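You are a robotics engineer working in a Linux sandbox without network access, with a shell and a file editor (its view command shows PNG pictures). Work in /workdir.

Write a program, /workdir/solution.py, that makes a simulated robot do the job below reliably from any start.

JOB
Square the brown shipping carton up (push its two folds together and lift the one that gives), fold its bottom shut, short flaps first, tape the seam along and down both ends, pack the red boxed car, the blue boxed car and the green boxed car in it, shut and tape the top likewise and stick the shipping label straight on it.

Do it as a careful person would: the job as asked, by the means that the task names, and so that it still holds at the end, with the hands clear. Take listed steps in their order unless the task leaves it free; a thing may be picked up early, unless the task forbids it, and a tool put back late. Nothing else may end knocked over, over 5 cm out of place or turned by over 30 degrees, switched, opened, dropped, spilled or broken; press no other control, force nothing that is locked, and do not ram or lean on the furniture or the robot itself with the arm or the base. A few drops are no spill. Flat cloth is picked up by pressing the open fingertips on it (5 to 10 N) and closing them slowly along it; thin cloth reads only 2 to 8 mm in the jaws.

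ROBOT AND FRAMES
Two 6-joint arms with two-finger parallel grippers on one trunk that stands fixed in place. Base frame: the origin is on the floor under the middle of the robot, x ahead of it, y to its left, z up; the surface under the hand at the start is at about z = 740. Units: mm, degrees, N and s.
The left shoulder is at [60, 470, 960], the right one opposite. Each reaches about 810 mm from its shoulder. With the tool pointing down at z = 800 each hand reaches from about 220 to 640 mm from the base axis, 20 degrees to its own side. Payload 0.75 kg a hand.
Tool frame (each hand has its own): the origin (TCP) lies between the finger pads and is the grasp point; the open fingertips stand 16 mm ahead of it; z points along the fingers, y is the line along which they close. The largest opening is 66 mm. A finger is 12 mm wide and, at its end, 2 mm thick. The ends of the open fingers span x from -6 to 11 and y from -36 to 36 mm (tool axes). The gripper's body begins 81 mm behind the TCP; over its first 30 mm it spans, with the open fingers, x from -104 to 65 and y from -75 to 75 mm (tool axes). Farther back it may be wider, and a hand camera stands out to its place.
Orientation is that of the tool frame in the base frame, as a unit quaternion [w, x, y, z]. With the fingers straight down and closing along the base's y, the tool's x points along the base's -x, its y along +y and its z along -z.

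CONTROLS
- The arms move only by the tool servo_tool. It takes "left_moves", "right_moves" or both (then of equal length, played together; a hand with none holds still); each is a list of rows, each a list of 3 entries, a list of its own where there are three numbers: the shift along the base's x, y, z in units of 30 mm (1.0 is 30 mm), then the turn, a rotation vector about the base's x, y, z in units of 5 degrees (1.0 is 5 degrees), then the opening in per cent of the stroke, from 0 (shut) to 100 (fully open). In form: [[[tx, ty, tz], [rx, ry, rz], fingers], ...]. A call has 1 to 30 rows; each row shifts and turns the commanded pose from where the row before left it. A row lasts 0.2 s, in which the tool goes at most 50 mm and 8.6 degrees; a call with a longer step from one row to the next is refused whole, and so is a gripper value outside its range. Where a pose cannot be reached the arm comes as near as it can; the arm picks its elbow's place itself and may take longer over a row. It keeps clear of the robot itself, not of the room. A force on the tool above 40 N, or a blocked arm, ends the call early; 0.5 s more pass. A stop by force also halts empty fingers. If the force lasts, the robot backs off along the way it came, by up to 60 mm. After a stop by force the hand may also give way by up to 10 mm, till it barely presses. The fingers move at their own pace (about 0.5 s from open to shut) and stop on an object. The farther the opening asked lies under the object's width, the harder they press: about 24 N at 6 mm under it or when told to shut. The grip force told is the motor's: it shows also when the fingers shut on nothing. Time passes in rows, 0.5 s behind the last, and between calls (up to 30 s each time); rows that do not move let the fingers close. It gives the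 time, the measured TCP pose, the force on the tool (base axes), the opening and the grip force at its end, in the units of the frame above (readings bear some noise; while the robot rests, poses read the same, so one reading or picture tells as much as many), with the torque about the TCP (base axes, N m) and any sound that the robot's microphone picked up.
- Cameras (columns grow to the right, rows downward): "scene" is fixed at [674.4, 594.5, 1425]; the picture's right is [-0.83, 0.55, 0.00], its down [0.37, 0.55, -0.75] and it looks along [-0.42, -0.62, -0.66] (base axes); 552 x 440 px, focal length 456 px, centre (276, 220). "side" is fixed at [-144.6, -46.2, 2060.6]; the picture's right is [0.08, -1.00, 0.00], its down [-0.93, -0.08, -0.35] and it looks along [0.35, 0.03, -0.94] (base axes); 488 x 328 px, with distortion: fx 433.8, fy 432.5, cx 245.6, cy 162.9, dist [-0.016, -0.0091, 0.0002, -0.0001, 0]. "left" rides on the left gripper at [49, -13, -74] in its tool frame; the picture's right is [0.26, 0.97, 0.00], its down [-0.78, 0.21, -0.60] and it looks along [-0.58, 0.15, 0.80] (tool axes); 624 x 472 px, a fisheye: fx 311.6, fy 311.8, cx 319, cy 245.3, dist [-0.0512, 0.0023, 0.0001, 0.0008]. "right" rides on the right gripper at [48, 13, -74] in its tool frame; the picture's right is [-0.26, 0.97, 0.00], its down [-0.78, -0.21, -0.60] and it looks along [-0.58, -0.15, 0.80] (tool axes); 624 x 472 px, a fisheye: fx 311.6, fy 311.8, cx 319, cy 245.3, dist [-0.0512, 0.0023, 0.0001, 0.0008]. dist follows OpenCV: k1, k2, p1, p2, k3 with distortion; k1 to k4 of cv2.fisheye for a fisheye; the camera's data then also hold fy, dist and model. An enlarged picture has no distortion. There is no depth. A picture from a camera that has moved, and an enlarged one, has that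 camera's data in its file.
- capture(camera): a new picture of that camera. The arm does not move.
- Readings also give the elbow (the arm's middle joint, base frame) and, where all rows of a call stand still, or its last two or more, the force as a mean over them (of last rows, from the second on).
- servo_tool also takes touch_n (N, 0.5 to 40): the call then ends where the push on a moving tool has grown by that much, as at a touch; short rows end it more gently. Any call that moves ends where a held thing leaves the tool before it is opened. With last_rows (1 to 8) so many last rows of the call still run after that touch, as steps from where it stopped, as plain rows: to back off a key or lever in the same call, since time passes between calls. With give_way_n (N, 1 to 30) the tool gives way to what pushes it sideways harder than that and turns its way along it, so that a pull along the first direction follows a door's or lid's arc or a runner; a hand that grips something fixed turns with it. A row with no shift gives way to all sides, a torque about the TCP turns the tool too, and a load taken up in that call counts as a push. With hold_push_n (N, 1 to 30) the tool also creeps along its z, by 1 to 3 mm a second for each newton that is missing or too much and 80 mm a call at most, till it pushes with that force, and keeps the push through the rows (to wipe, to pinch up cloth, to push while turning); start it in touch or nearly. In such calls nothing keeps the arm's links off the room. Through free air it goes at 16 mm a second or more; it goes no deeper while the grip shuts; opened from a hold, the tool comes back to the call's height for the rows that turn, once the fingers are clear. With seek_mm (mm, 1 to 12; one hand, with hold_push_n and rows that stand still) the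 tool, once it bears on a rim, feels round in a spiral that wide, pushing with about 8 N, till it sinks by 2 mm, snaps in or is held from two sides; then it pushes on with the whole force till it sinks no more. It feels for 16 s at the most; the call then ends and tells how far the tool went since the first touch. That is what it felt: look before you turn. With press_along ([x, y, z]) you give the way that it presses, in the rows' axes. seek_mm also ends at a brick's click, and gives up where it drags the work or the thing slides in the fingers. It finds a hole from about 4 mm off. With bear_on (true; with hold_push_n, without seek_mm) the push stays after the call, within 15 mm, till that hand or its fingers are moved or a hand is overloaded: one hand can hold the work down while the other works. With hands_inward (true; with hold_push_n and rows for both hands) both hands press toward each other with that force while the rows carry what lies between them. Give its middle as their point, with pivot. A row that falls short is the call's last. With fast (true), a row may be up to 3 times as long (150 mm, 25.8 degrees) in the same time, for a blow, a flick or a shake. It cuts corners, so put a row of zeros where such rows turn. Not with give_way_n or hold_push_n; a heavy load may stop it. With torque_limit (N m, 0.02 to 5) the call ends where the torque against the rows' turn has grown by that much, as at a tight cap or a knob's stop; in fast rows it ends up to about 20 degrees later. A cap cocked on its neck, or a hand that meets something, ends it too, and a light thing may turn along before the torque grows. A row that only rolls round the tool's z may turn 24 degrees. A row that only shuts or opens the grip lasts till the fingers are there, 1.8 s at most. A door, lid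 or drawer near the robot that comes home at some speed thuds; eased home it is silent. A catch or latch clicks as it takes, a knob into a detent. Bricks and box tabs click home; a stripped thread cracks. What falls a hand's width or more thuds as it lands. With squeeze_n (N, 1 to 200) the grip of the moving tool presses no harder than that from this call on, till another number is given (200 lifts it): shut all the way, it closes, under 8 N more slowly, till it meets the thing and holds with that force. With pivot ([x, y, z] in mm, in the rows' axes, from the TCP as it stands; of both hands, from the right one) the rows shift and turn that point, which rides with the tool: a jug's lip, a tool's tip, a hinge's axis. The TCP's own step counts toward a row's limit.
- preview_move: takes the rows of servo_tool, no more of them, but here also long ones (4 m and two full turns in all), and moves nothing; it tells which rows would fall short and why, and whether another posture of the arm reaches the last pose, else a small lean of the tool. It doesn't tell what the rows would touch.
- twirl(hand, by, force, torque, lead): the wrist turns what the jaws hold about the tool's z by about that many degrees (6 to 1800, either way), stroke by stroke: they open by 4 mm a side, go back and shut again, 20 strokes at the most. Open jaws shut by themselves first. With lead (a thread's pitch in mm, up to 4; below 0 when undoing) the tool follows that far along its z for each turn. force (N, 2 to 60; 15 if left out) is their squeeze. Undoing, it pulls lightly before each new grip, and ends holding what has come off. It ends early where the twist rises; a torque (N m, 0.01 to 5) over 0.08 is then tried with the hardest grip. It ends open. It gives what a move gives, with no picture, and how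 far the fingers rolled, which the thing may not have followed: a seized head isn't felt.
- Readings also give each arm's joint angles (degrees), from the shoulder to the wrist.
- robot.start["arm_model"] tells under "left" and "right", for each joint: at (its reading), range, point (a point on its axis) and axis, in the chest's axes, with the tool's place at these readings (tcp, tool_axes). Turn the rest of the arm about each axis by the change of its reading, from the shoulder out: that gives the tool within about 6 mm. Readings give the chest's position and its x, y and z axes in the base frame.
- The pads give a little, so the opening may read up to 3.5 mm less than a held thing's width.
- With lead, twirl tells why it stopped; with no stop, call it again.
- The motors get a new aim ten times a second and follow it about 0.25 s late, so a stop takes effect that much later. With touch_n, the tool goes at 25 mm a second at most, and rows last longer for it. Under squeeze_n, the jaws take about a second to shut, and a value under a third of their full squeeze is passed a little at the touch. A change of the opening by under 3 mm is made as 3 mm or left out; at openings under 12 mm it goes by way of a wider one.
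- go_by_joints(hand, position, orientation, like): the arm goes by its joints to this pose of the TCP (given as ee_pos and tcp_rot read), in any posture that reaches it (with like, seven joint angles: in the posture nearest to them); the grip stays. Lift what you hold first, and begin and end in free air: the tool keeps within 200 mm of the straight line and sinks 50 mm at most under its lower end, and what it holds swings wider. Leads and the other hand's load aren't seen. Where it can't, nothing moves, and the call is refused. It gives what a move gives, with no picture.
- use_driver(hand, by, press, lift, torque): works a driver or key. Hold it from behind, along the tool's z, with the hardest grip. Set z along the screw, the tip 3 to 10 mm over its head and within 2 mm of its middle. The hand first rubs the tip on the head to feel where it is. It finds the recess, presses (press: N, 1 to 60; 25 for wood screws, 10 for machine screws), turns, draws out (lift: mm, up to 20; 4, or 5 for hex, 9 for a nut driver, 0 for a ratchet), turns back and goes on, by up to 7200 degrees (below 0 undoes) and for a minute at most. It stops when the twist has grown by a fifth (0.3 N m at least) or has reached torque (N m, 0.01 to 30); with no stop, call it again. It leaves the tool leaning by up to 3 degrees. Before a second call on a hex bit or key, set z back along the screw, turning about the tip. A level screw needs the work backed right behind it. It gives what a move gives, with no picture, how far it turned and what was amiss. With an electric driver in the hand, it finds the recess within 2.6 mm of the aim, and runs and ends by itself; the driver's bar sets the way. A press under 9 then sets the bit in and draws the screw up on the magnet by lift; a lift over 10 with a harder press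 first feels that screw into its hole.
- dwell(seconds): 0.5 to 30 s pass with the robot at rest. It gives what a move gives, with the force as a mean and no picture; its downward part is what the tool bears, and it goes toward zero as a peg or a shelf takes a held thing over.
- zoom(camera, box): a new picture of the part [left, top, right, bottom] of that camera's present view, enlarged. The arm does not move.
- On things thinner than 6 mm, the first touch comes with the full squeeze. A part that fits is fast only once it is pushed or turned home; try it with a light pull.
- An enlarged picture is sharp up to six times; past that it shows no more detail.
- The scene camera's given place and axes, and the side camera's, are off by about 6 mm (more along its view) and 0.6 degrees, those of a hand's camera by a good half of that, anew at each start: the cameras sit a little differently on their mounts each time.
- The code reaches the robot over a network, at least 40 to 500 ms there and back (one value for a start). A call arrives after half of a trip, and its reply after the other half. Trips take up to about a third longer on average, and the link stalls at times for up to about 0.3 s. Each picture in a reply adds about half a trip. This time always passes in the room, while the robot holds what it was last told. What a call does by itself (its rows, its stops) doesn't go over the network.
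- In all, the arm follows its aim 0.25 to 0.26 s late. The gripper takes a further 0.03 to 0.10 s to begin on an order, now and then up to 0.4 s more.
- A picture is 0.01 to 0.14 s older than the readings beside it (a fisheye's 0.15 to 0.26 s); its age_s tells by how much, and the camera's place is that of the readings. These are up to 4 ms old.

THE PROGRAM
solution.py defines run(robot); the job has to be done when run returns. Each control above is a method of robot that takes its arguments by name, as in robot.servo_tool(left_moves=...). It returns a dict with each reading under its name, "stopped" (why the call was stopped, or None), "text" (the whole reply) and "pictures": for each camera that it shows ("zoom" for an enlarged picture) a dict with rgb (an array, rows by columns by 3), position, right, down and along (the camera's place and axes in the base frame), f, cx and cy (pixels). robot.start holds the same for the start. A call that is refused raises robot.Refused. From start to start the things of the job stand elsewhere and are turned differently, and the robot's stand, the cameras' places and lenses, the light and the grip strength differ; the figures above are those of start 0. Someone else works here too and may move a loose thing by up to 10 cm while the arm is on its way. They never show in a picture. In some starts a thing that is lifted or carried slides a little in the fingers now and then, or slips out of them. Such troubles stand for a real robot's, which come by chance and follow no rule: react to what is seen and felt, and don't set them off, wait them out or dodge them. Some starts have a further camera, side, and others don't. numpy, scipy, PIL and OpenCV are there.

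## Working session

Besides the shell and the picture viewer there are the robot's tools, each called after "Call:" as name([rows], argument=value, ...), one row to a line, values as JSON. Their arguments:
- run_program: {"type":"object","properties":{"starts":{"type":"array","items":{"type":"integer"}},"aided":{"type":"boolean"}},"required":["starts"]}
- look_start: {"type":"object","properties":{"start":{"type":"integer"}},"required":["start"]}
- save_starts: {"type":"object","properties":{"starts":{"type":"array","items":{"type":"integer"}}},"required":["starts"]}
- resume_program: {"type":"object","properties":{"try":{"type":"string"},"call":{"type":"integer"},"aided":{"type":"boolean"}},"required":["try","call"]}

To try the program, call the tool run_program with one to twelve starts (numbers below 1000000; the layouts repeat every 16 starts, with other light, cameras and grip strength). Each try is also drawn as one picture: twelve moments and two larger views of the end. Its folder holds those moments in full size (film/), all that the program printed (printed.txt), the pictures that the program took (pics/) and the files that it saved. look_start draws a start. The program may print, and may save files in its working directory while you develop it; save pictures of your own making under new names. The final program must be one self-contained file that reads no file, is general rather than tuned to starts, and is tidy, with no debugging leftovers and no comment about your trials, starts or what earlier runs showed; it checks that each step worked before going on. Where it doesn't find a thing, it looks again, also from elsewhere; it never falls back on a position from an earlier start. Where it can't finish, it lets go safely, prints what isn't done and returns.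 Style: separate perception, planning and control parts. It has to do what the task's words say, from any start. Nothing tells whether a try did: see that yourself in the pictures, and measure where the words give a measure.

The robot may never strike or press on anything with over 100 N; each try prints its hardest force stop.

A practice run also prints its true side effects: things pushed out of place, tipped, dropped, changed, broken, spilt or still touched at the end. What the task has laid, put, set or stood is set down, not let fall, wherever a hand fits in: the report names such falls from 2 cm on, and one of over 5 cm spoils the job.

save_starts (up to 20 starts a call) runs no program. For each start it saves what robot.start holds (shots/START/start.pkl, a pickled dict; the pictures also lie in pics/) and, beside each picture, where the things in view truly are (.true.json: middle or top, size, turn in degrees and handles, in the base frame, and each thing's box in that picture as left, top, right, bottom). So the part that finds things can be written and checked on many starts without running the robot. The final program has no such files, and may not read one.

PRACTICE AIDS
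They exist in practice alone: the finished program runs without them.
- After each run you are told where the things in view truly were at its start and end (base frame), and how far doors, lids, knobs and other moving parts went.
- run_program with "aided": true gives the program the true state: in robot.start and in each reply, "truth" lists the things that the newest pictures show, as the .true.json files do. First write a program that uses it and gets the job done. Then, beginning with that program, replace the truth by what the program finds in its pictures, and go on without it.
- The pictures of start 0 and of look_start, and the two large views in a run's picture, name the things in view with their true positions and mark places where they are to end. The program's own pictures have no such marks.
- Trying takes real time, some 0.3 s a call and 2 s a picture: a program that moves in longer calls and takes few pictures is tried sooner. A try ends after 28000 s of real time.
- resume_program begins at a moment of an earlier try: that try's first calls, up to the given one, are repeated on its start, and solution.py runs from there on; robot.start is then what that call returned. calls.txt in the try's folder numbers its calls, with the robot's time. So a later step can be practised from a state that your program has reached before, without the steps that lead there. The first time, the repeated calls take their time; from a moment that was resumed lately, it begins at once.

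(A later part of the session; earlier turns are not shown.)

```bash
cd /workdir && cat src/a_geom.py src/b_cam.py src/f_space.py src/g_post.py src/h_fold.py
```

```text
import numpy as np
import cv2
from scipy.spatial.transform import Rotation
from scipy.optimize import least_squares
from scipy.spatial.distance import cdist
from scipy import ndimage

# ---------------------------------------------------------------- geometry

EX, EY, EZ = np.eye(3)


def vec(*values):
    return np.array(values, float)


def unit(v):
    v = np.asarray(v, float)
    return v / np.linalg.norm(v)


def turn(axis, degrees):
    return Rotation.from_rotvec(unit(axis) * np.radians(degrees)).as_matrix()


def from_rotvec(degrees):
    return Rotation.from_rotvec(np.radians(degrees)).as_matrix()


def to_rotvec(R):
    return np.degrees(Rotation.from_matrix(R).as_rotvec())


def from_quat(q):
    return Rotation.from_quat([q[1], q[2], q[3], q[0]]).as_matrix()


def to_quat(R):
    x, y, z, w = Rotation.from_matrix(R).as_quat()
    return [float(w), float(x), float(y), float(z)]


def wrap(degrees, period=360.0):
    return (degrees + period / 2) % period - period / 2


def heading(degrees):
    a = np.radians(degrees)
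    return vec(np.cos(a), np.sin(a), 0.0)


def yaw_of(v):
    return float(np.degrees(np.arctan2(v[1], v[0])))


def axes_zy(z, y):
    """Tool axes with the fingers along z, closing as nearly as possible along y."""
    z = unit(z)
    x = unit(np.cross(y, z))
    return np.column_stack([x, np.cross(z, x), z])


def axes_zx(z, x):
    """Tool axes with the fingers along z and the camera side as nearly as possible along x."""
    return axes_zy(z, np.cross(z, x))


class Pose:
    """A rigid frame: origin p (mm) and axes R."""

    def __init__(self, p=(0, 0, 0), R=None):
        self.p = np.array(p, float)
        self.R = np.eye(3) if R is None else np.array(R, float)

    def __matmul__(self, other):
        return Pose(self.p + self.R @ other.p, self.R @ other.R)

    def inv(self):
        return Pose(-self.R.T @ self.p, self.R.T)

    def at(self, *local):
        """Base coordinates of a point, or of an array of points, given in this frame."""
        local = np.asarray(local[0] if len(local) == 1 else local, float)
        return local @ self.R.T + self.p

    def local(self, points):
        return (np.asarray(points, float) - self.p) @ self.R

    def shifted(self, *by):
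        return Pose(self.p + np.asarray(by[0] if len(by) == 1 else by, float), self.R)

    def advanced(self, mm):
        return self.shifted(self.z * mm)

    def turned(self, axis, degrees, about=None):
        about = self.p if about is None else np.asarray(about, float)
        R = turn(axis, degrees)
        return Pose(about + R @ (self.p - about), R @ self.R)

    def toward(self, other, share):
        return Pose(self.p + share * (other.p - self.p),
                    from_rotvec(share * to_rotvec(other.R @ self.R.T)) @ self.R)

    def gap(self, other):
        """Distance (mm) and angle (degrees) to another pose."""
        return (float(np.linalg.norm(other.p - self.p)),
                float(np.linalg.norm(to_rotvec(other.R @ self.R.T))))

    x = property(lambda self: self.R[:, 0])
    y = property(lambda self: self.R[:, 1])
    z = property(lambda self: self.R[:, 2])


# ---------------------------------------------------------------- arm kinematics

SIDES = ("left", "right")
SIDE = {"left": -1.0, "right": 1.0}
UPPER_ARM, UPPER_BEND, FOREARM, HAND = 305.9, 11.31, 300.0, 199.7
FINGERTIP = vec(3, 0, 17)
WRIST_BENT = 9.0
JOINT_LOW = vec(-175, -104, 2, -175, -105, -175)
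JOINT_HIGH = vec(175, 70, 178, 175, 126, 175)


def shoulder(side):
    return vec(60, -470 * SIDE[side], 960)


def rot_y(degrees):
    c, s = np.cos(np.radians(degrees)), np.sin(np.radians(degrees))
    return np.array([[c, 0, s], [0, 1, 0], [-s, 0, c]])


def rot_z(degrees):
    c, s = np.cos(np.radians(degrees)), np.sin(np.radians(degrees))
    return np.array([[c, -s, 0], [s, c, 0], [0, 0, 1]])


def arm_chain(side, q):
    """Elbow, wrist and tool pose for six joint angles."""
    s = SIDE[side]
    base = rot_z(s * q[0])
    elbow = shoulder(side) + base @ rot_y(q[1] + UPPER_BEND)[:, 2] * UPPER_ARM
    fore = base @ rot_y(q[1] + q[2])
    wrist = elbow + fore[:, 2] * FOREARM
    R = fore @ rot_z(s * q[3]) @ rot_y(q[4]) @ rot_z(s * q[5])
    return elbow, wrist, Pose(wrist + R[:, 2] * HAND, R)


def arm_solutions(side, pose):
    """Both wrist postures that give a tool pose, joint limits aside; none beyond the reach."""
    s = SIDE[side]
    w = pose.p - pose.z * HAND - shoulder(side)
    reach = np.linalg.norm(w)
    cos_bend = (reach ** 2 - UPPER_ARM ** 2 - FOREARM ** 2) / (2 * UPPER_ARM * FOREARM)
    if abs(cos_bend) >= 1:
        return []
    bend = np.arccos(cos_bend)
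    lean = np.arctan2(np.hypot(w[0], w[1]), w[2]) - np.arctan2(
        FOREARM * np.sin(bend), UPPER_ARM + FOREARM * np.cos(bend))
    q0, q1, q2 = yaw_of(w), np.degrees(lean) - UPPER_BEND, np.degrees(bend) + UPPER_BEND
    M = (rot_z(q0) @ rot_y(q1 + q2)).T @ pose.R
    q4 = np.degrees(np.arccos(np.clip(M[2, 2], -1, 1)))
    q3 = np.degrees(np.arctan2(M[1, 2], M[0, 2]))
    q5 = np.degrees(np.arctan2(M[2, 1], -M[2, 0]))
    return [vec(s * q0, q1, q2, s * q3, q4, s * q5),
            vec(s * q0, q1, q2, wrap(s * q3 + 180), -q4, wrap(s * q5 + 180))]


def joint_axes(side, q):
    """Each joint's axis and a point on it; also the tool's pose."""
    elbow, wrist, tool = arm_chain(side, q)
    s, root = SIDE[side], shoulder(side)
    base = rot_z(s * q[0])
    fore = base @ rot_y(q[1] + q[2])
    axes = np.array([s * EZ, base[:, 1], base[:, 1], s * fore[:, 2], fore @ rot_z(s * q[3])[:, 1], s * tool.z])
    return axes, np.array([root, root, elbow, wrist, wrist, wrist]), tool


def levers(side, q, point):
    """Torque on each joint (N m) for each newton along x, y and z at a point of the tool."""
    axes, pivots, tool = joint_axes(side, q)
    return np.cross(axes, tool.at(point) - pivots) / 1000


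def own_weight(side, q):
    """What the arm's weight puts on each joint (N m)."""
    axes, pivots, tool = joint_axes(side, q)
    root, elbow, wrist = pivots[1:4]
    masses = [(0.8, root + 0.7 * (elbow - root), 1), (0.75, elbow + 0.6 * (wrist - elbow), 2),
              (0.75, tool.at(-8, 0, -115), 5)]
    return sum(np.cross(axes, centre - pivots)[:, 2] * -9.81 * kg * (np.arange(6) <= last)
               for kg, centre, last in masses) / 1000


def joint_margin(q):
    return float(min((q - JOINT_LOW).min(), (JOINT_HIGH - q).min()))


def nearest_joints(side, pose, joints):
    solutions = arm_solutions(side, pose)
    if not solutions:
        return None
    return min(solutions, key=lambda q: np.abs(wrap(q - joints)).sum())


def nudge(values):
    """A small rigid motion from three shifts (mm) and three turns (degrees)."""
    return Pose(values[:3], from_rotvec(values[3:6]))


class ArmErrors:
    """How an arm truly differs from its readings: joint zeros, camera mount and foot."""

    SPREAD = vec(1.5, .5, .5, 2, 3, 2.5, 3, 3, 3, .35, .35, .35, 3, 3, 2, .25, .25)

    def __init__(self, side, values=None):
        self.side = side
        self.values = np.zeros(len(self.SPREAD)) if values is None else np.array(values)
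        self.zeros = self.values[:6]
        self.mount = nudge(self.values[6:12])
        foot = Pose(shoulder(side))
        self.foot = foot @ nudge(np.append(self.values[12:], 0.0)) @ foot.inv()

    def tool(self, joints):
        """The true tool pose at these joint readings."""
        return self.foot @ arm_chain(self.side, joints + self.zeros)[2]

    def solutions(self, pose):
        """The joint readings at which the tool truly has this pose."""
        return [wrap(q - self.zeros) for q in arm_solutions(self.side, self.foot.inv() @ pose)]

    def joints(self, pose, near):
        solutions = self.solutions(pose)
        return min(solutions, key=lambda q: np.abs(wrap(q - near)).sum()) if solutions else None


# ---------------------------------------------------------------- camera model

class View:
    """A picture with the model of the camera that took it."""

    def __init__(self, picture):
        self.rgb = np.ascontiguousarray(picture["rgb"])
        R = np.column_stack([picture["right"], picture["down"], picture["along"]])
        self.pose = Pose(picture["position"], Rotation.from_matrix(R).as_matrix())
        self.f = vec(picture["f"], picture.get("fy", picture["f"]))
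        self.c = vec(picture["cx"], picture["cy"])
        self.fisheye = picture.get("model") == "fisheye"
        self.dist = np.array(picture.get("dist", np.zeros(5)), float)
        self.size = vec(self.rgb.shape[1], self.rgb.shape[0])

    def _fisheye_radius(self, angle):
        k, a2 = self.dist, angle * angle
        return angle * (1 + a2 * (k[0] + a2 * (k[1] + a2 * (k[2] + a2 * k[3]))))

    def _radial_gain(self, r2):
        return 1 + r2 * (self.dist[0] + r2 * self.dist[1])

    def pixels(self, points, pose=None):
        """Where points of the base frame show, as array indices (column, row)."""
        q = (pose or self.pose).local(points)
        if self.fisheye:
            r = np.maximum(np.hypot(q[..., 0], q[..., 1]), 1e-9)
            xy = q[..., :2] * (self._fisheye_radius(np.arctan2(r, q[..., 2])) / r)[..., None]
        else:
            xy = q[..., :2] / np.maximum(q[..., 2:], 1e-3)
            xy = xy * self._radial_gain(np.minimum((xy ** 2).sum(-1, keepdims=True), 2.0))
        return xy * self.f + self.c - 0.5

    def rays(self, pixels, pose=None):
        """Unit directions, in the base frame, along which pixels look."""
        xy = (np.asarray(pixels, float) + 0.5 - self.c) / self.f
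        if self.fisheye:
            r = np.maximum(np.linalg.norm(xy, axis=-1, keepdims=True), 1e-9)
            angle = r.copy()
            for _ in range(8):
                angle = angle + r - self._fisheye_radius(angle)
            d = np.concatenate([xy / r * np.sin(angle), np.cos(angle)], -1)
        else:
            ideal = xy
            for _ in range(5):
                ideal = xy / self._radial_gain((ideal ** 2).sum(-1, keepdims=True))
            d = np.concatenate([ideal, np.ones_like(xy[..., :1])], -1)
            d /= np.linalg.norm(d, axis=-1, keepdims=True)
        return d @ (pose or self.pose).R.T

    def on_plane(self, pixels, height):
        d = self.rays(pixels)
        return self.pose.p + d * ((height - self.pose.p[2]) / d[..., 2:])

    def inside(self, pixels, margin=2):
        return np.all((pixels >= margin) & (pixels <= self.size - 1 - margin), axis=-1)


def hand_camera(side):
    """A hand camera's nominal pose in its tool's frame."""
    s = SIDE[side]
    R = np.column_stack([(-0.26 * s, 0.97, 0), (-0.78, -0.21 * s, -0.6), (-0.58, -0.15 * s, 0.8)])
    return Pose((48.5, 13 * s, -74), Rotation.from_matrix(R).as_matrix())


# ---------------------------------------------------------------- planning: room and routes

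class Box:
    """A block about the origin of a frame."""

    def __init__(self, frame, size):
        self.frame, self.half = frame, np.asarray(size, float) / 2

    @classmethod
    def between(cls, frame, low, high):
        return cls(frame @ Pose(np.add(low, high) / 2), np.subtract(high, low))

    def balls(self, spacing=22.0):
        """Balls (x, y, z, radius) that fill the block."""
        radius = min(self.half.min(), spacing * 0.7)
        axes = [np.linspace(-h, h, int(np.ceil(2 * h / spacing)) + 1) for h in self.half - radius]
        points = self.frame.at(np.stack(np.meshgrid(*axes), -1).reshape(-1, 3))
        return np.column_stack([points, np.full(len(points), radius)])


FIXTURES = {"table": Box.between(Pose(), (150, -1500, 600), (1500, 1500, TABLE)),
            "robot": Box.between(Pose(), (-400, -700, 700), (172, 700, 846))}


def hand_balls(side, opening):
    """Balls (x, y, z, radius) that make up a hand, in its tool's frame."""
    finger = [(0, 1.2, 15.5, 1.5), (7, 1.2, 15.5, 1.5), (-1, 3, 8, 3.3), (7, 3, 8, 3.3), (-4, 6, -3, 6), (7, 6, -3, 6),
              (-7, 10, -17, 9), (7, 10, -17, 9), (-10, 15, -34, 12), (9, 15, -34, 12), (-15, 18, -56, 13),
              (16, 18, -56, 13)]
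    balls = [(x, s * (opening / 2 + y), z, r) for x, y, z, r in finger for s in (-1, 1)]
    balls += [(x, y, -86, 18) for x in (-15, 8) for y in np.linspace(-60, 60, 7)]
    balls += [(-52, 0, -110, 20), (-72, 0, -100, 24), (-84, 0, -108, 24), (28, 10 * SIDE[side], -84, 10),
              (48.5, 13 * SIDE[side], -74, 14)]
    return np.array(balls + [(0, 0, z, 35) for z in (-120, -147, -174, -198)], float)


def placed(pose, balls):
    return np.column_stack([pose.at(balls[:, :3]), balls[:, 3]])


def arm_balls(side, joints, errors, hand):
    """Balls that make up an arm with its hand, in the base frame."""
    elbow, wrist, tool = arm_chain(side, joints + errors.zeros)
    links = np.concatenate([np.linspace(wrist, elbow, 9)[1:], np.linspace(elbow, shoulder(side), 6)[1:3]])
    return np.concatenate([placed(tool, hand), np.column_stack([links, np.full(len(links), 36.0)])])


class Room:
    """What one arm has to keep clear of: blocks, and the balls of the other arm."""

    def __init__(self, side, errors, hand, boxes, balls=None):
        self.side, self.errors, self.hand, self.balls = side, errors, hand, balls
        self.names = list(boxes)
        self.axes = np.array([box.frame.R for box in boxes.values()])
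        self.middles = np.array([box.frame.p for box in boxes.values()])[:, None]
        self.halves = np.array([box.half for box in boxes.values()])[:, None]

    def gaps(self, joints):
        """The least distance to each block and, last, to the other arm."""
        own = arm_balls(self.side, joints, self.errors, self.hand)
        beyond = np.abs((own[:, :3] - self.middles) @ self.axes) - self.halves
        outside = np.sqrt((np.maximum(beyond, 0) ** 2).sum(-1)) + np.minimum(beyond.max(-1), 0)
        other = np.inf
        if self.balls is not None:
            other = (cdist(own[:, :3], self.balls[:, :3]) - own[:, 3:] - self.balls[:, 3]).min()
        return np.append((outside - own[:, 3]).min(1), other)

    def follow(self, poses, joints):
        """The postures along a row of tool poses; None where a joint's end or the straight wrist is met."""
        postures = []
        for pose in poses:
            following = self.errors.joints(pose, joints)
            if (following is None or joint_margin(following) < 3 or following[2] < 22 or abs(following[4]) < WRIST_BENT
                    or np.abs(following - joints).max() > 45):
                return None
            postures.append(following)
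            joints = following
        return postures

    def route(self, start, goal, margin=28.0):
        """Postures that lead from start to goal, as far from all things as margin or the two ends; else None."""
        ends = [(q, self.gaps(q)) for q in (start, goal)]
        reach = vec(9, 9, 7, 4, 4.5, 2.5)

        def free(q):
            needed = np.min([np.maximum(gaps - 1.5, -8) + 0.2 * max(0, np.linalg.norm((q - end) * reach) - 25)
                             for end, gaps in ends], axis=0)
            return q[2] > 21 and (self.gaps(q) >= np.minimum(margin, needed)).all()

        def joined(a, b):
            count = int(np.linalg.norm((b - a) * reach) / 20) + 2
            shares = np.linspace(0, 1, count)[1:]
            return all(free(a + share * (b - a)) for share in np.append(shares[count // 2::4], shares))

        def raised(q, height):
            return self.errors.joints(self.errors.tool(q).shifted(0, 0, height), q)

        for height in (0, 60, 140):
            path = [start] + [raised(q, height) for q in (start, goal) if height] + [goal]
            if all(q is not None and joint_margin(q) > 2 for q in path[1:-1]) and all(map(joined, path, path[1:])):
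                return self.shortened(path, joined)
        return self.shortened(self.searched(start, goal, joined, reach), joined)

    def searched(self, start, goal, joined, reach):
        """Grow a tree of postures from either end till they meet."""
        chance = np.random.default_rng(1)
        low = np.maximum(np.minimum(start, goal) - vec(35, 45, 45, 60, 50, 50), JOINT_LOW + vec(3, 3, 22, 3, 3, 3))
        high = np.minimum(np.maximum(start, goal) + vec(20, 15, 30, 60, 50, 50), JOINT_HIGH - vec(3, 3, 30, 3, 3, 3))
        trees = [[[start]], [[goal]]]

        def nearest(tree, q):
            return tree[int(np.linalg.norm((np.array([branch[-1] for branch in tree]) - q) * reach, axis=1).argmin())]

        for attempt in range(2500):
            grown, other = trees[attempt % 2], trees[1 - attempt % 2]
            toward = chance.uniform(low, high)
            branch = nearest(grown, toward)
            step = toward - branch[-1]
            q = branch[-1] + step * min(1, chance.uniform(40, 260) / np.linalg.norm(step * reach))
            if joined(branch[-1], q):
                grown.append(branch + [q])
                meeting = nearest(other, q)
                if joined(q, meeting[-1]):
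                    return (grown[-1] + meeting[::-1])[::-1 if attempt % 2 else 1]
        return None

    @staticmethod
    def shortened(path, joined):
        if path is None:
            return None
        at, kept = 0, []
        while at < len(path) - 1:
            at = next((k for k in range(len(path) - 1, at + 1, -1) if joined(path[at], path[k])), at + 1)
            kept.append(path[at])
        return kept


# ---------------------------------------------------------------- planning: postures

DOWN = rot_y(180)
HAND_CORNERS = np.array([(x, y, z) for x in (-104, 65) for y in (-75, 75) for z in (-81, -140)]
                        + [(0, y, 16) for y in (-36, 36)], float)


def rest_joints(side):
    """A posture out of the way, high over the arm's own side."""
    pose = Pose((300, -430 * SIDE[side], 1040), rot_z(15 * SIDE[side]) @ DOWN)
    return arm_solutions(side, pose)[0]


def camera_at(side, eye, target, down):
    """The tool pose that has the hand's camera look from eye at target, the fingers showing toward down."""
    along = unit(target - eye)
    right = unit(np.cross(down, along))
    return Pose(eye, np.column_stack([right, np.cross(along, right), along])) @ hand_camera(side).inv()


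def survey_postures(side, carton, count):
    """Postures, as unlike as may be, from which a hand's camera sees the whole flat carton."""
    middle = carton.at(SHORT / 2, 0, 10)
    found = []
    for bearing in range(0, 360, 30):
        for elevation, distance in ((85, 290), (62, 290), (42, 330), (65, 380)):
            eye = middle + distance * turn(heading(bearing - 90), elevation) @ heading(bearing)
            for roll in range(0, 360, 30):
                pose = camera_at(side, eye, middle, heading(roll) + 0.01 * EZ)
                pose = pose.turned(pose.y, -12, about=eye)
                corners = pose.at(HAND_CORNERS)
                if corners[:, 2].min() < TABLE + 140 or carton.local(corners)[:, 1].max() > 170:
                    continue
                found += [q for q in arm_solutions(side, pose)
                          if joint_margin(q) > 12 and abs(q[3]) < 80 and abs(q[4]) > 15 and q[2] > 40]
    found = np.array(found)
    scaled = found * vec(2, 1.5, 1, 1, 1, 0.5)
    chosen = [int(np.abs(found[:, 3:] - vec(0, 70, 0)).sum(1).argmin())]
    while len(chosen) < count:
        chosen.append(int(np.linalg.norm(scaled[:, None] - scaled[chosen], axis=2).min(1).argmax()))
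    tour = chosen[:1]
    while len(tour) < count:
        tour.append(min(set(chosen) - set(tour), key=lambda k: np.abs(found[k] - found[tour[-1]]).max()))
    return found[tour]


# ---------------------------------------------------------------- planning: the standing carton's flaps
#
# The rim is a frame in the middle of the open end, level with the long flaps' creases, x along the seam
# and toward the right hand. A flap's angle is 0 upright and 90 shut.

RIM_ON_FLAPS, RIM_ON_BOTTOM = TABLE + 179.7, TABLE + 108.5
CAMERA_EDGE, TIP_MIDDLE, BACK_EDGE = vec(9, 0, 17), vec(3.2, 0, 17), vec(-2.5, 0, 17)


def reaching(point, R, nose=TIP_MIDDLE):
    """The tool pose with these axes that has its nose at a point."""
    return Pose(point - R @ nose, R)


class Flap:
    """One flap, by its crease and the level direction that leads out of the carton there."""

    def __init__(self, rim, out, long):
        self.out, self.along = out, np.cross(EZ, out)
        self.crease = rim.p + (out * 74.4 if long else out * 101.9 - 3.8 * EZ)

    def inward(self, angle):
        """The direction in which the flap is pushed."""
        return turn(self.along, -angle) @ -self.out

    def face(self, angle, radius):
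        """A point on the outer face."""
        return self.crease + turn(self.along, -angle) @ EZ * radius - 1.9 * self.inward(angle)

    def hand(self, angle, radius, lean, camera_out=False, skew=0.0):
        """The pose in which a hand that leans outward has its fingertips on the flap."""
        R = rot_z(skew) @ axes_zx(turn(self.along, lean) @ -EZ, (EZ - self.out) * (-1 if camera_out else 1))
        rocked = 5.8 * abs(np.sin(np.radians(90 - angle - lean)))
        return reaching(self.face(angle, radius), R).advanced(-rocked)


def standing_box(rim, flaps=LONG_FLAP):
    return Box.between(rim, (-105, -78, TABLE - rim.p[2]), (105, 78, flaps))
```

```bash
cd /workdir && cat src/k_ctrl.py src/p_job.py src/dev.py
```

```text
# ---------------------------------------------------------------- control

ROW_SECONDS = 0.2
STROKE = 66.0


class Trouble(Exception):
    """A step did not come off."""


class Arm:
    """One arm: where it truly is (pose), where it is meant to be (aim) and what it was told (sent).

    Its joints sag under gravity and stick within a dead band, so orders lead the aim by both."""

    SAG = vec(0.13, 0.143, 0.167, 0.58, 0.58, 0.58)
    GIVE = vec(0.68, 0.2, 0.19, 1.15, 0.45, 1.5)
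    STICK = vec(0.14, 0.28, 0.26, 0.15, 0.15, 0.15)
    STICK_UNDER_LOAD = vec(0, 0.06, 0.03, 0.1, 0.1, 0.1)

    def __init__(self, side):
        self.side = side
        self.errors = ArmErrors(side)
        self.sent = None
        self.load = None
        self.nose = FINGERTIP
        self.burden = np.zeros((0, 4))
        self.grip = STROKE

    def read(self, reply):
        key = self.side + "_"
        self.reading = Pose(reply[key + "ee_pos"], from_quat(reply[key + "tcp_rot"]))
        self.joints = np.array(reply[key + "joint angles"], float)[[0, 1, 3, 4, 5, 6]]
        self.force = np.array(reply.get(key + "mean force", reply[key + "ft_force"]), float)
        self.opening = float(reply[key + "opening"])
        if self.sent is None:
            self.give_in()

    @property
    def pose(self):
        return self.errors.tool(self.joints) @ arm_chain(self.side, self.joints)[2].inv() @ self.reading

    def hand(self, opening=None):
        """Balls that make up the hand and what it holds."""
        return np.concatenate([hand_balls(self.side, self.grip if opening is None else opening), self.burden])

    def balls(self):
        return arm_balls(self.side, self.posture, self.errors, self.hand())

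    def give_in(self):
        """Take the present place as the aim, as the robot does after a stop."""
        self.sent, self.aim, self.posture = self.reading, self.pose, self.joints
        self.lean, self.trim, self.push = np.zeros(6), np.zeros(6), np.zeros(3)

    def recalibrate(self, errors):
        self.errors, self.aim = errors, errors.tool(self.posture)

    def order(self, aim, push):
        """Take on a new aim and a force to push with there; returns the pose to ask for."""
        joints = self.errors.joints(aim, self.posture)
        if joints is None:
            raise Trouble(f"the {self.side} arm cannot reach {aim.p.round()}")
        own, lever = own_weight(self.side, joints), levers(self.side, joints, self.nose)
        borne = -lever @ push
        if self.load:
            borne += levers(self.side, joints, self.load[1])[:, 2] * -9.81 * self.load[0]
        bracing = self.GIVE * (lever @ (push - self.push))
        self.lean = np.clip(self.lean + (joints - self.posture + bracing) / 0.1, -1, 1)
        self.trim = self.trim * np.exp(-np.abs(joints - self.posture).max() / 25)
        self.aim, self.posture, self.push = aim, joints, push
        stick = self.STICK + self.STICK_UNDER_LOAD * np.abs(own + borne)
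        return arm_chain(self.side, joints + self.lean * stick - self.SAG * own - self.GIVE * borne + self.trim)[2]

    def compliance(self):
        """How far (mm) the nose gives for each newton, as a matrix."""
        lever = levers(self.side, self.posture, self.nose)
        return lever.T @ (np.radians(self.GIVE)[:, None] * lever) * 1000

    def felt(self):
        """The force with which the nose pushes, from how the joints are deflected."""
        miss = self.posture - self.errors.joints(self.pose, self.posture)
        doubt = self.STICK + self.STICK_UNDER_LOAD * np.abs(own_weight(self.side, self.posture))
        bends = levers(self.side, self.posture, self.nose) * (self.GIVE / doubt)[:, None]
        return self.push + np.linalg.solve(bends.T @ bends + np.eye(3) / 400, bends.T @ (miss / doubt))

    def row(self, aim, push):
        """The row of servo_tool that heads for an aim."""
        order = self.order(aim, push)
        shift, spun = order.p - self.sent.p, to_rotvec(order.R @ self.sent.R.T)
        shift *= min(1.0, 49.0 / max(np.linalg.norm(shift), 1e-9))
        spun *= min(1.0, 8.5 / max(np.linalg.norm(spun), 1e-9))
        self.sent = moved_camera(self.sent, np.append(shift, spun))
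        return [np.round(shift / 30, 6).tolist(), np.round(spun / 5, 6).tolist(), self.grip / STROKE * 100]

    def correct(self):
        """Lead each joint further toward its aim by what it now falls short."""
        miss = np.clip(self.posture - self.errors.joints(self.pose, self.posture), -2, 2)
        astray = np.abs(miss) > 0.08
        self.trim = self.trim + np.where(astray & (self.lean * np.sign(miss) > 0.5), miss, 0)
        self.lean = np.where(astray, np.sign(miss), self.lean)


class Rig:
    """The robot's controls, in terms of true poses."""

    def __init__(self, robot):
        self.robot = robot
        self.arms = {side: Arm(side) for side in SIDES}
        self.left, self.right = self.arms["left"], self.arms["right"]
        self.fixed = {name: View(picture) for name, picture in robot.start["pictures"].items()
                      if name not in SIDES}
        self.corrections = {name: Pose() for name in self.fixed}
        self.things = {}
        self.note(robot.start)

    def note(self, reply):
        self.reply = reply
        for arm in self.arms.values():
            arm.read(reply)
        return reply

    def steps(self, paths, speed, spin):
        """One aim per row for each hand, through its waypoints, the hands keeping step."""
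        aims = {side: [self.arms[side].aim] for side in paths}
        for leg in range(max(len(path) for path in paths.values())):
            ends = {side: path[min(leg, len(path) - 1)] for side, path in paths.items()}
            gaps = [aims[side][-1].gap(end) for side, end in ends.items()]
            count = max(1, int(np.ceil(max(max(mm / speed, deg / spin) for mm, deg in gaps) / ROW_SECONDS)))
            for side, end in ends.items():
                start = aims[side][-1]
                aims[side] += [start.toward(end, (k + 1) / count) for k in range(count)]
        return {side: poses[1:] for side, poses in aims.items()}

    def move(self, paths=None, grips=None, pushes=None, speed=180.0, spin=35.0, rest=0, **options):
        """Straight moves through waypoints, openings in mm, pushes in N; returns why they were stopped, or None."""
        paths = {side: [path] if isinstance(path, Pose) else list(path) for side, path in (paths or {}).items()}
        for side, grip in (grips or {}).items():
            self.arms[side].grip = float(np.clip(grip, 0, STROKE))
            paths.setdefault(side, [self.arms[side].aim])
        for side in pushes or {}:
            paths.setdefault(side, [self.arms[side].aim] * 3)
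        return self.play(self.steps(paths, speed, spin), rest, pushes, **options)

    def play(self, aims, rest=0, pushes=None, **options):
        """Send one row for each aim; each hand's push changes evenly on the way."""
        plans = {}
        for side, poses in aims.items():
            now = self.arms[side].push
            plan = list(zip(poses, np.linspace(now, (pushes or {}).get(side, now), len(poses) + 1)[1:]))
            plans[side] = plan + plan[-1:] * rest
        for first in range(0, len(next(iter(plans.values()))), 30):
            rows = {side + "_moves": [self.arms[side].row(aim, push) for aim, push in plan[first:first + 30]]
                    for side, plan in plans.items()}
            stopped = self.note(self.robot.servo_tool(**rows, **options))["stopped"]
            if stopped:
                for side in aims:
                    self.arms[side].give_in()
                return stopped
        return None

    def settle(self, *sides, within=1.5, tries=3):
        """Trim out what is left between aim and place."""
        for _ in range(tries):
            astray = [arm for arm in map(self.arms.get, sides) if max(arm.aim.gap(arm.pose)) > within]
            if not astray:
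                return
            for arm in astray:
                arm.correct()
            self.play({arm.side: [arm.aim] for arm in astray}, rest=1)

    def room(self, side, without=(), opening=None, alone=False):
        """What an arm has to keep clear of, leaving out the things whose names begin as given."""
        arm, other = self.arms[side], self.arms[SIDES[side == "left"]]
        boxes = {name: box for name, box in {**FIXTURES, **self.things}.items() if not name.startswith(tuple(without))}
        return Room(side, arm.errors, arm.hand(opening), boxes, None if alone else other.balls())

    def go(self, side, goal, grip=None, without=(), rest=0, pace=1.0):
        """Take an arm round all known things to a posture, or to a pose by its nearest posture."""
        arm = self.arms[side]
        room = self.room(side, without, None if grip is None else max(grip, arm.grip))
        goals = [goal]
        if isinstance(goal, Pose):
            goals = sorted((q for q in arm.errors.solutions(goal) if joint_margin(q) > 2 and abs(q[4]) > WRIST_BENT),
                           key=lambda q: np.abs(q - arm.posture).sum())
        route = next(filter(None, (room.route(arm.posture, q) for q in goals)), None)
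        if route is None:
            raise Trouble(f"the {side} arm finds no way")
        arm.grip = arm.grip if grip is None else grip
        stopped = self.travel(side, route, rest, pace)
        if stopped:
            raise Trouble(f"the {side} arm was stopped on its way: {stopped}")

    def travel(self, side, route, rest=0, pace=1.0):
        """Move by the joints through postures; where the wrist is nearly straight, rows won't do."""
        arm, postures = self.arms[side], []
        arm.trim = np.zeros(6)
        route = [arm.posture] + list(np.reshape(route, (-1, 6)))
        for a, b in zip(route, route[1:]):
            probes = [arm.errors.tool(q) for q in np.linspace(a, b, 9)]
            mm, deg = 8 * np.max([p.gap(q) for p, q in zip(probes, probes[1:])], axis=0)
            count = int(max(mm / 215, deg / 38, np.abs(b - a).max() / 46) / pace / ROW_SECONDS) + 1
            postures += list(np.linspace(a, b, count + 1)[1:])
        while postures:
            bent = [q[4] * np.sign(arm.posture[4]) > WRIST_BENT for q in postures]
            count = bent.index(False) if False in bent else len(bent)
            rows, postures = [arm.errors.tool(q) for q in postures[:count]], postures[count:]
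            stopped = rows and self.play({side: rows}, 0 if postures else rest, {side: np.zeros(3)})
            if postures and not stopped:
                count = next((k for k, q in enumerate(postures) if abs(q[4]) > WRIST_BENT), len(postures) - 1)
                stopped = self.swing(side, postures[count])
                postures = postures[min(count + 1, len(postures) - 1):] if abs(arm.posture[4]) > WRIST_BENT else []
            if stopped:
                return stopped
        return None

    def swing(self, side, joints):
        """Go to a posture by the joints."""
        arm, pose = self.arms[side], arm_chain(side, joints)[2]
        stopped = self.note(self.robot.go_by_joints(
            hand=side, position=pose.p.tolist(), orientation=to_quat(pose.R),
            like=np.insert(joints, 2, 0.0).tolist()))["stopped"]
        arm.give_in()
        if not stopped:
            arm.sent, arm.aim, arm.posture = pose, arm.errors.tool(joints), joints
        return stopped

    def place(self, camera, view):
        """Give a view its true camera pose."""
        if camera in self.arms:
            arm = self.arms[camera]
            view.mount = arm.reading.inv() @ view.pose
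            lens = hand_camera(camera)
            view.pose = arm.pose @ lens @ arm.errors.mount @ lens.inv() @ view.mount
        else:
            view.pose = self.corrections[camera] @ view.pose
        return view

    def look(self, camera):
        return self.place(camera, View(self.robot.capture(camera=camera)["pictures"][camera]))

    def look_closer(self, camera, point, radius):
        """An enlarged picture from a fixed camera of a ball about a point; None if it is out of view."""
        whole = self.fixed[camera]
        half = whole.f[0] * radius / np.linalg.norm(point - whole.pose.p)
        centre = whole.pixels(point)
        box = np.append(np.maximum(centre - half, 0), np.minimum(centre + half, whole.size))
        if min(box[2:] - box[:2]) < 20:
            return None
        return self.place(camera, View(self.robot.zoom(camera=camera, box=box.round().tolist())["pictures"]["zoom"]))


# ---------------------------------------------------------------- the job

def survey(rig):
    """Find the flat carton and use it to calibrate both arms and the fixed cameras."""
    views = [View(picture) for picture in rig.robot.start["pictures"].values()]
    for side in SIDES:
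        rig.swing(side, rest_joints(side))
    carton, _ = spot_flat_carton(views + [rig.look(name) for name in rig.fixed])
    errors, shots = {side: ArmErrors(side) for side in SIDES}, []
    for side in SIDES:
        arm, known = rig.arms[side], 0
        for joints in survey_postures(side, carton, 9):
            rig.travel(side, joints, rest=2)
            view = rig.look(side)
            sighting = sight_flat_carton(view, carton, 45 if known < 3 else 25)
            log(side, joints, arm.joints - joints, sighting is not None)
            if sighting:
                exact = nearest_joints(side, arm.reading, arm.joints)
                shots.append((side, exact, view.mount, sighting))
                known += 1
                if known <= 3:
                    carton, errors, _ = calibrate_arms(shots, carton, errors)
                    arm.recalibrate(errors[side])
        rig.travel(side, rest_joints(side))
    carton, errors, misfits = calibrate_arms(shots, carton, errors)
    log(misfits, carton.p, yaw_of(carton.x), [e.values for e in errors.values()])
    for side in SIDES:
        rig.arms[side].recalibrate(errors[side])
    for name in rig.fixed:
        view = rig.look_closer(name, carton.at(SHORT / 2, 0, 0), 260)
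        sighting = view and sight_flat_carton(view, carton, 45)
        if sighting:
            rig.corrections[name] = calibrate_fixed_camera(view, carton, sighting)
            log(name, (rig.corrections[name] @ view.pose).gap(view.pose))
    return carton

# ---------------------------------------------------------------- dev helpers
import pickle, time, sys
from PIL import Image
np.set_printoptions(precision=1, suppress=True, linewidth=200)
_log=None
def log(*a):
    global _log
    if _log is None: _log=open('log.txt','w')
    print(*a,file=_log,flush=True)
def save_view(v, name, **extra):
    Image.fromarray(v.rgb).save(name + '.png')
    d=dict(p=v.pose.p,R=v.pose.R,f=v.f,c=v.c,fisheye=v.fisheye,dist=v.dist); d.update(extra)
    pickle.dump(d, open(name + '.pkl', 'wb'))
def load_view(name):
    name=name[:-4] if name.endswith(('.png','.pkl')) else name
    d=pickle.load(open(name+'.pkl','rb'))
    v=View.__new__(View); v.rgb=np.array(Image.open(name+'.png').convert('RGB'))
    v.pose=Pose(d['p'],d['R']); v.f=d['f']; v.c=d['c']; v.fisheye=d['fisheye']; v.dist=d['dist']; v.size=vec(v.rgb.shape[1],v.rgb.shape[0]); v.extra=d
    return v
def short(n): return n.replace('brown shipping ','').replace('carton ','')
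class Spy:
    """counts calls, keeps truth"""
    def __init__(s,robot): s._r=robot; s.start=robot.start; s.Refused=robot.Refused; s.n=0; s.truth={}; s.fresh={}; s.take(robot.start)
    def take(s,r):
        if 'truth' in r: s.fresh={short(t['name']):t for t in r['truth']}; s.truth.update(s.fresh)
    def __getattr__(s,k):
        f=getattr(s._r,k)
        def g(**kw):
            r=f(**kw); s.n+=1; s.take(r); return r
        return g
def snap(rig, cam, name, at=None, radius=200):
    v=rig.look(cam) if at is None else rig.look_closer(cam,np.asarray(at,float),radius)
    save_view(v,name,arms={s:(a.pose.p,a.pose.R,a.joints,a.opening,a.force) for s,a in rig.arms.items()},truth=dict(rig.robot.truth),cam=cam)
    return v
def _enc(v):
    if isinstance(v,Pose): return ('POSE',v.p,v.R)
    if isinstance(v,Box): return ('BOX',v.frame.p,v.frame.R,v.half*2)
    if isinstance(v,ArmErrors): return ('ERR',v.side,v.values)
    if isinstance(v,dict): return {k:_enc(x) for k,x in v.items()}
    if isinstance(v,list): return [_enc(x) for x in v]
    if type(v).__name__ in globals() and hasattr(v,'__dict__') and not isinstance(v,(View,type)): return ('OBJ',type(v).__name__,_enc(v.__dict__))
    return v
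def _dec(v):
    if isinstance(v,tuple) and v and isinstance(v[0],str):
        if v[0]=='POSE': return Pose(*v[1:])
        if v[0]=='BOX': return Box(Pose(*v[1:3]),v[3])
        if v[0]=='ERR': return ArmErrors(*v[1:])
        if v[0]=='OBJ': o=object.__new__(globals()[v[1]]); o.__dict__.update(_dec(v[2])); return o
    if isinstance(v,dict): return {k:_dec(x) for k,x in v.items()}
    if isinstance(v,list): return [_dec(x) for x in v]
    return v
class DevRig(Rig):
    """stores its state before each move so that any call can be resumed"""
    def keep(s):
        n=s.robot.n
        if n==getattr(s,'kept',None): return
        s.kept=n
        with open('states.pkl','ab') as f:
            pickle.dump((n,dict(arms={k:_enc(a.__dict__) for k,a in s.arms.items()},corr=_enc(s.corrections),things=_enc(s.things),truth=s.robot.truth,kw=_enc(s.kw),
              fixed={k:_enc({a:b for a,b in v.__dict__.items() if a in('pose','f','c','fisheye','dist','size')}) for k,v in s.fixed.items()})),f)
    def move(s,*a,**k): s.keep(); return Rig.move(s,*a,**k)
    def go(s,*a,**k): s.keep(); return Rig.go(s,*a,**k)
    def play(s,*a,**k): s.keep(); return Rig.play(s,*a,**k)
def mark(rig,name,**kw):
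    rig.kw.update(kw); rig.note(rig.robot.dwell(seconds=0.5)); rig.keep(); log('MARK',name,'call',rig.robot.n,'clock',rig.reply['clock'])
def mkrig(robot,ck=None,call=None):
    robot=Spy(robot)
    if ck is None: rig=DevRig(robot); rig.kw={}; return rig
    robot.start=dict(robot.start); robot.start.setdefault('pictures',{}); rig=DevRig(robot); rig.fixed={}
    if call is None:
        d=pickle.load(open('/workdir/runs/'+ck+'.pkl','rb')); robot.n=d['n']; P=lambda v: Pose(*v) if isinstance(v,tuple) else v
        for s,a in d['arms'].items(): rig.arms[s].__dict__.update({k:(ArmErrors(s,v) if k=='errors' else P(v)) for k,v in a.items()})
        for k,v in d['fixed'].items(): w=View.__new__(View); w.__dict__={a:P(b) for a,b in v.items()}; rig.fixed[k]=w
        rig.corrections={k:Pose(*v) for k,v in d['corr'].items()}; rig.things={k:Box(Pose(*v[:2]),v[2]) for k,v in d.get('things',{}).items()}; rig.kw=d['kw']
    else:
        with open('/workdir/runs/'+ck+'/states.pkl','rb') as f:
            while True:
                n,d=pickle.load(f)
                if n>=call: break
        robot.n=call
        for s,a in d['arms'].items(): rig.arms[s].__dict__.update(_dec(a))
        for k,v in d['fixed'].items(): w=View.__new__(View); w.__dict__=_dec(v); rig.fixed[k]=w
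        rig.corrections=_dec(d['corr']); rig.things=_dec(d['things']); rig.kw=_dec(d['kw'])
    robot.truth={**d['truth'],**robot.truth}; rig.note(robot.start)
    return rig
def st(rig,tag='',stop=None,sides=SIDES):
    s=f'{tag} #{rig.robot.n} '
    for k in sides:
        a=rig.arms[k]; s+=f'|{k[0]} p{a.pose.p} e{a.pose.p-a.aim.p}{to_rotvec(a.pose.R@a.aim.R.T)} F{a.force.round().astype(int)} o{a.opening}'
    snd=[l for l in rig.reply['text'].split('\n') if not l.startswith(('left_','right_','clock','chest','left joints allow','right joints allow','stopped'))]
    log(' '.join(s.split()), stop or '', snd or '')
def angles(rig,cam='side',kinds=('carton',)):
    rig.robot.capture(camera=cam); T=dict(rig.robot.fresh)
    if 'carton' not in T or not any(k in T for k in ('left wall','right wall')): rig.robot.capture(camera='scene'); T.update(rig.robot.fresh)
    if 'left wall' not in T and 'right wall' in T: T['left wall']=T['right wall']
    s=' '.join(''.join(w[0] for w in k.split())+'=%g'%t['now'] for k,t in sorted(T.items()) if 'now' in t and abs(t['now'])>0.9 and k not in ('back wall','right wall'))
    for k in kinds:
        if k in T: t=T[k]; s+=f" {k}{[int(x) for x in t.get('centre',t.get('top'))]} y{t['yaw']:.0f} t{t.get('tilt','')}"
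    log('    ',s)
def tip_pose(point,R,tip=(3,0,17)): return Pose(np.asarray(point,float)-R@vec(*tip),R)
def tthings(rig):
    for k,t in rig.robot.truth.items():
        if 'size' in t and 'centre' in t and k not in('carton','shipping label'): rig.things[k]=Box(Pose(t['centre'],rot_z(t['yaw'])),t['size'])
def tight(rig,side,pose,without=(),opening=None):
    room=rig.room(side,without,opening); out=[]
    for q in rig.arms[side].errors.solutions(pose):
        g=room.gaps(q); n=room.names+['arm']; out.append(f"{q.round().astype(int)} m{joint_margin(q):.0f} "+' '.join(f'{n[k]}:{g[k]:.0f}' for k in np.argsort(g)[:3]))
    log('tight',side,' | '.join(out))
def film(rig,at,radius=260,cams=('scene',)):
    rig.nf=getattr(rig,'nf',0)+1
    for c in cams: snap(rig,c,f'f{rig.nf:02d}{c}',at if c in rig.fixed else None,radius)

def zoomh(rig,cam,name,box):
    v=rig.place(cam,View(rig.robot.zoom(camera=cam,box=[float(b) for b in box])['pictures']['zoom']))
    save_view(v,name,arms={s:(a.pose.p,a.pose.R,a.joints,a.opening,a.force) for s,a in rig.arms.items()},truth=dict(rig.robot.truth),cam=cam); return v
def tcarton(rig):
    t=rig.robot.truth['carton']; return Pose(t['centre'][:2]+[740],rot_z(t['yaw']))
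def tg(rig,cam='side'):
    rig.robot.capture(camera=cam); t=rig.robot.fresh.get('red tape gun')
    if not t: rig.robot.capture(camera='right'); t=rig.robot.fresh.get('red tape gun')
    if t:
        c,h=rig.right.pose.local(t['centre']),rig.right.pose.local(t['handles'][0]); d=c-h
        log('    gun c',c,'h',h,'droop %.1f side %.1f'%(np.degrees(np.arctan2(d[2],d[0])),np.degrees(np.arcsin(d[1]/np.linalg.norm(d)))),[k for k in rig.robot.fresh if 'tape' in k and 'gun' not in k])
ROLLER=vec(138,-36,29)
def gun_balls(H):
    b=[Box.between(Pose(),(-157,-11,14),(-27,11,44)).balls(),Box.between(Pose(),(-5,-15,0),(75,65,58)).balls(30),np.array([(34+40*np.cos(a),25+40*np.sin(a),z,15) for a in np.linspace(0,6.28,12) for z in (14,44)]),np.array([(x,y,z,r) for x,y,r in((138,-36,12.5),(126,-15,10),(103,-5,14)) for z in (10,29,48)])]
    return placed(H,np.concatenate(b))
def gun_at(point,s,phi):
    x=-(np.cos(np.radians(phi))*s+np.sin(np.radians(phi))*EZ); R=axes_zx(np.cross(EZ,s),x); return Pose(point-R@ROLLER,R)
def true_hold(rig,cam='side'):
    rig.robot.capture(camera=cam); t=rig.robot.truth['red tape gun']
    c,h=rig.right.pose.local(t['centre']),rig.right.pose.local(t['handles'][0]); d=c-h
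    R=axes_zx(np.cross(d,-EY),d); R=R@rot_z(-10.25); H=Pose((c+h)/2-R@vec(-47,8.5,29),R); a=rig.right
    a.burden=gun_balls(H); a.load=(0.25,H.at(10,10,25)); a.nose=H.at(ROLLER); return H
def wrench_torques(k,q,F,M):
    e,w,t=arm_chain(k,q); s=SIDE[k]; base=rot_z(s*q[0]); fore=base@rot_y(q[1]+q[2])
    axes=np.array([s*EZ,base[:,1],base[:,1],s*fore[:,2],fore@rot_z(s*q[3])[:,1],s*t.z]); piv=np.array([shoulder(k)]*2+[e,w,w,w])
    return ((np.cross(t.p-piv,F)/1000+M)*axes).sum(1)
JD=[]
def jdata(rig,sides=SIDES,tag=0):
    for k in sides:
        a=rig.arms[k]; qc=nearest_joints(k,a.sent,a.joints); q=nearest_joints(k,a.reading,a.joints)
        JD.append((k,q,qc,wrench_torques(k,q,np.array(rig.reply[k+'_ft_force']),np.array(rig.reply[k+'_moment'])),a.lean.copy(),tag))
    pickle.dump(JD,open('jd.pkl','wb'))
```

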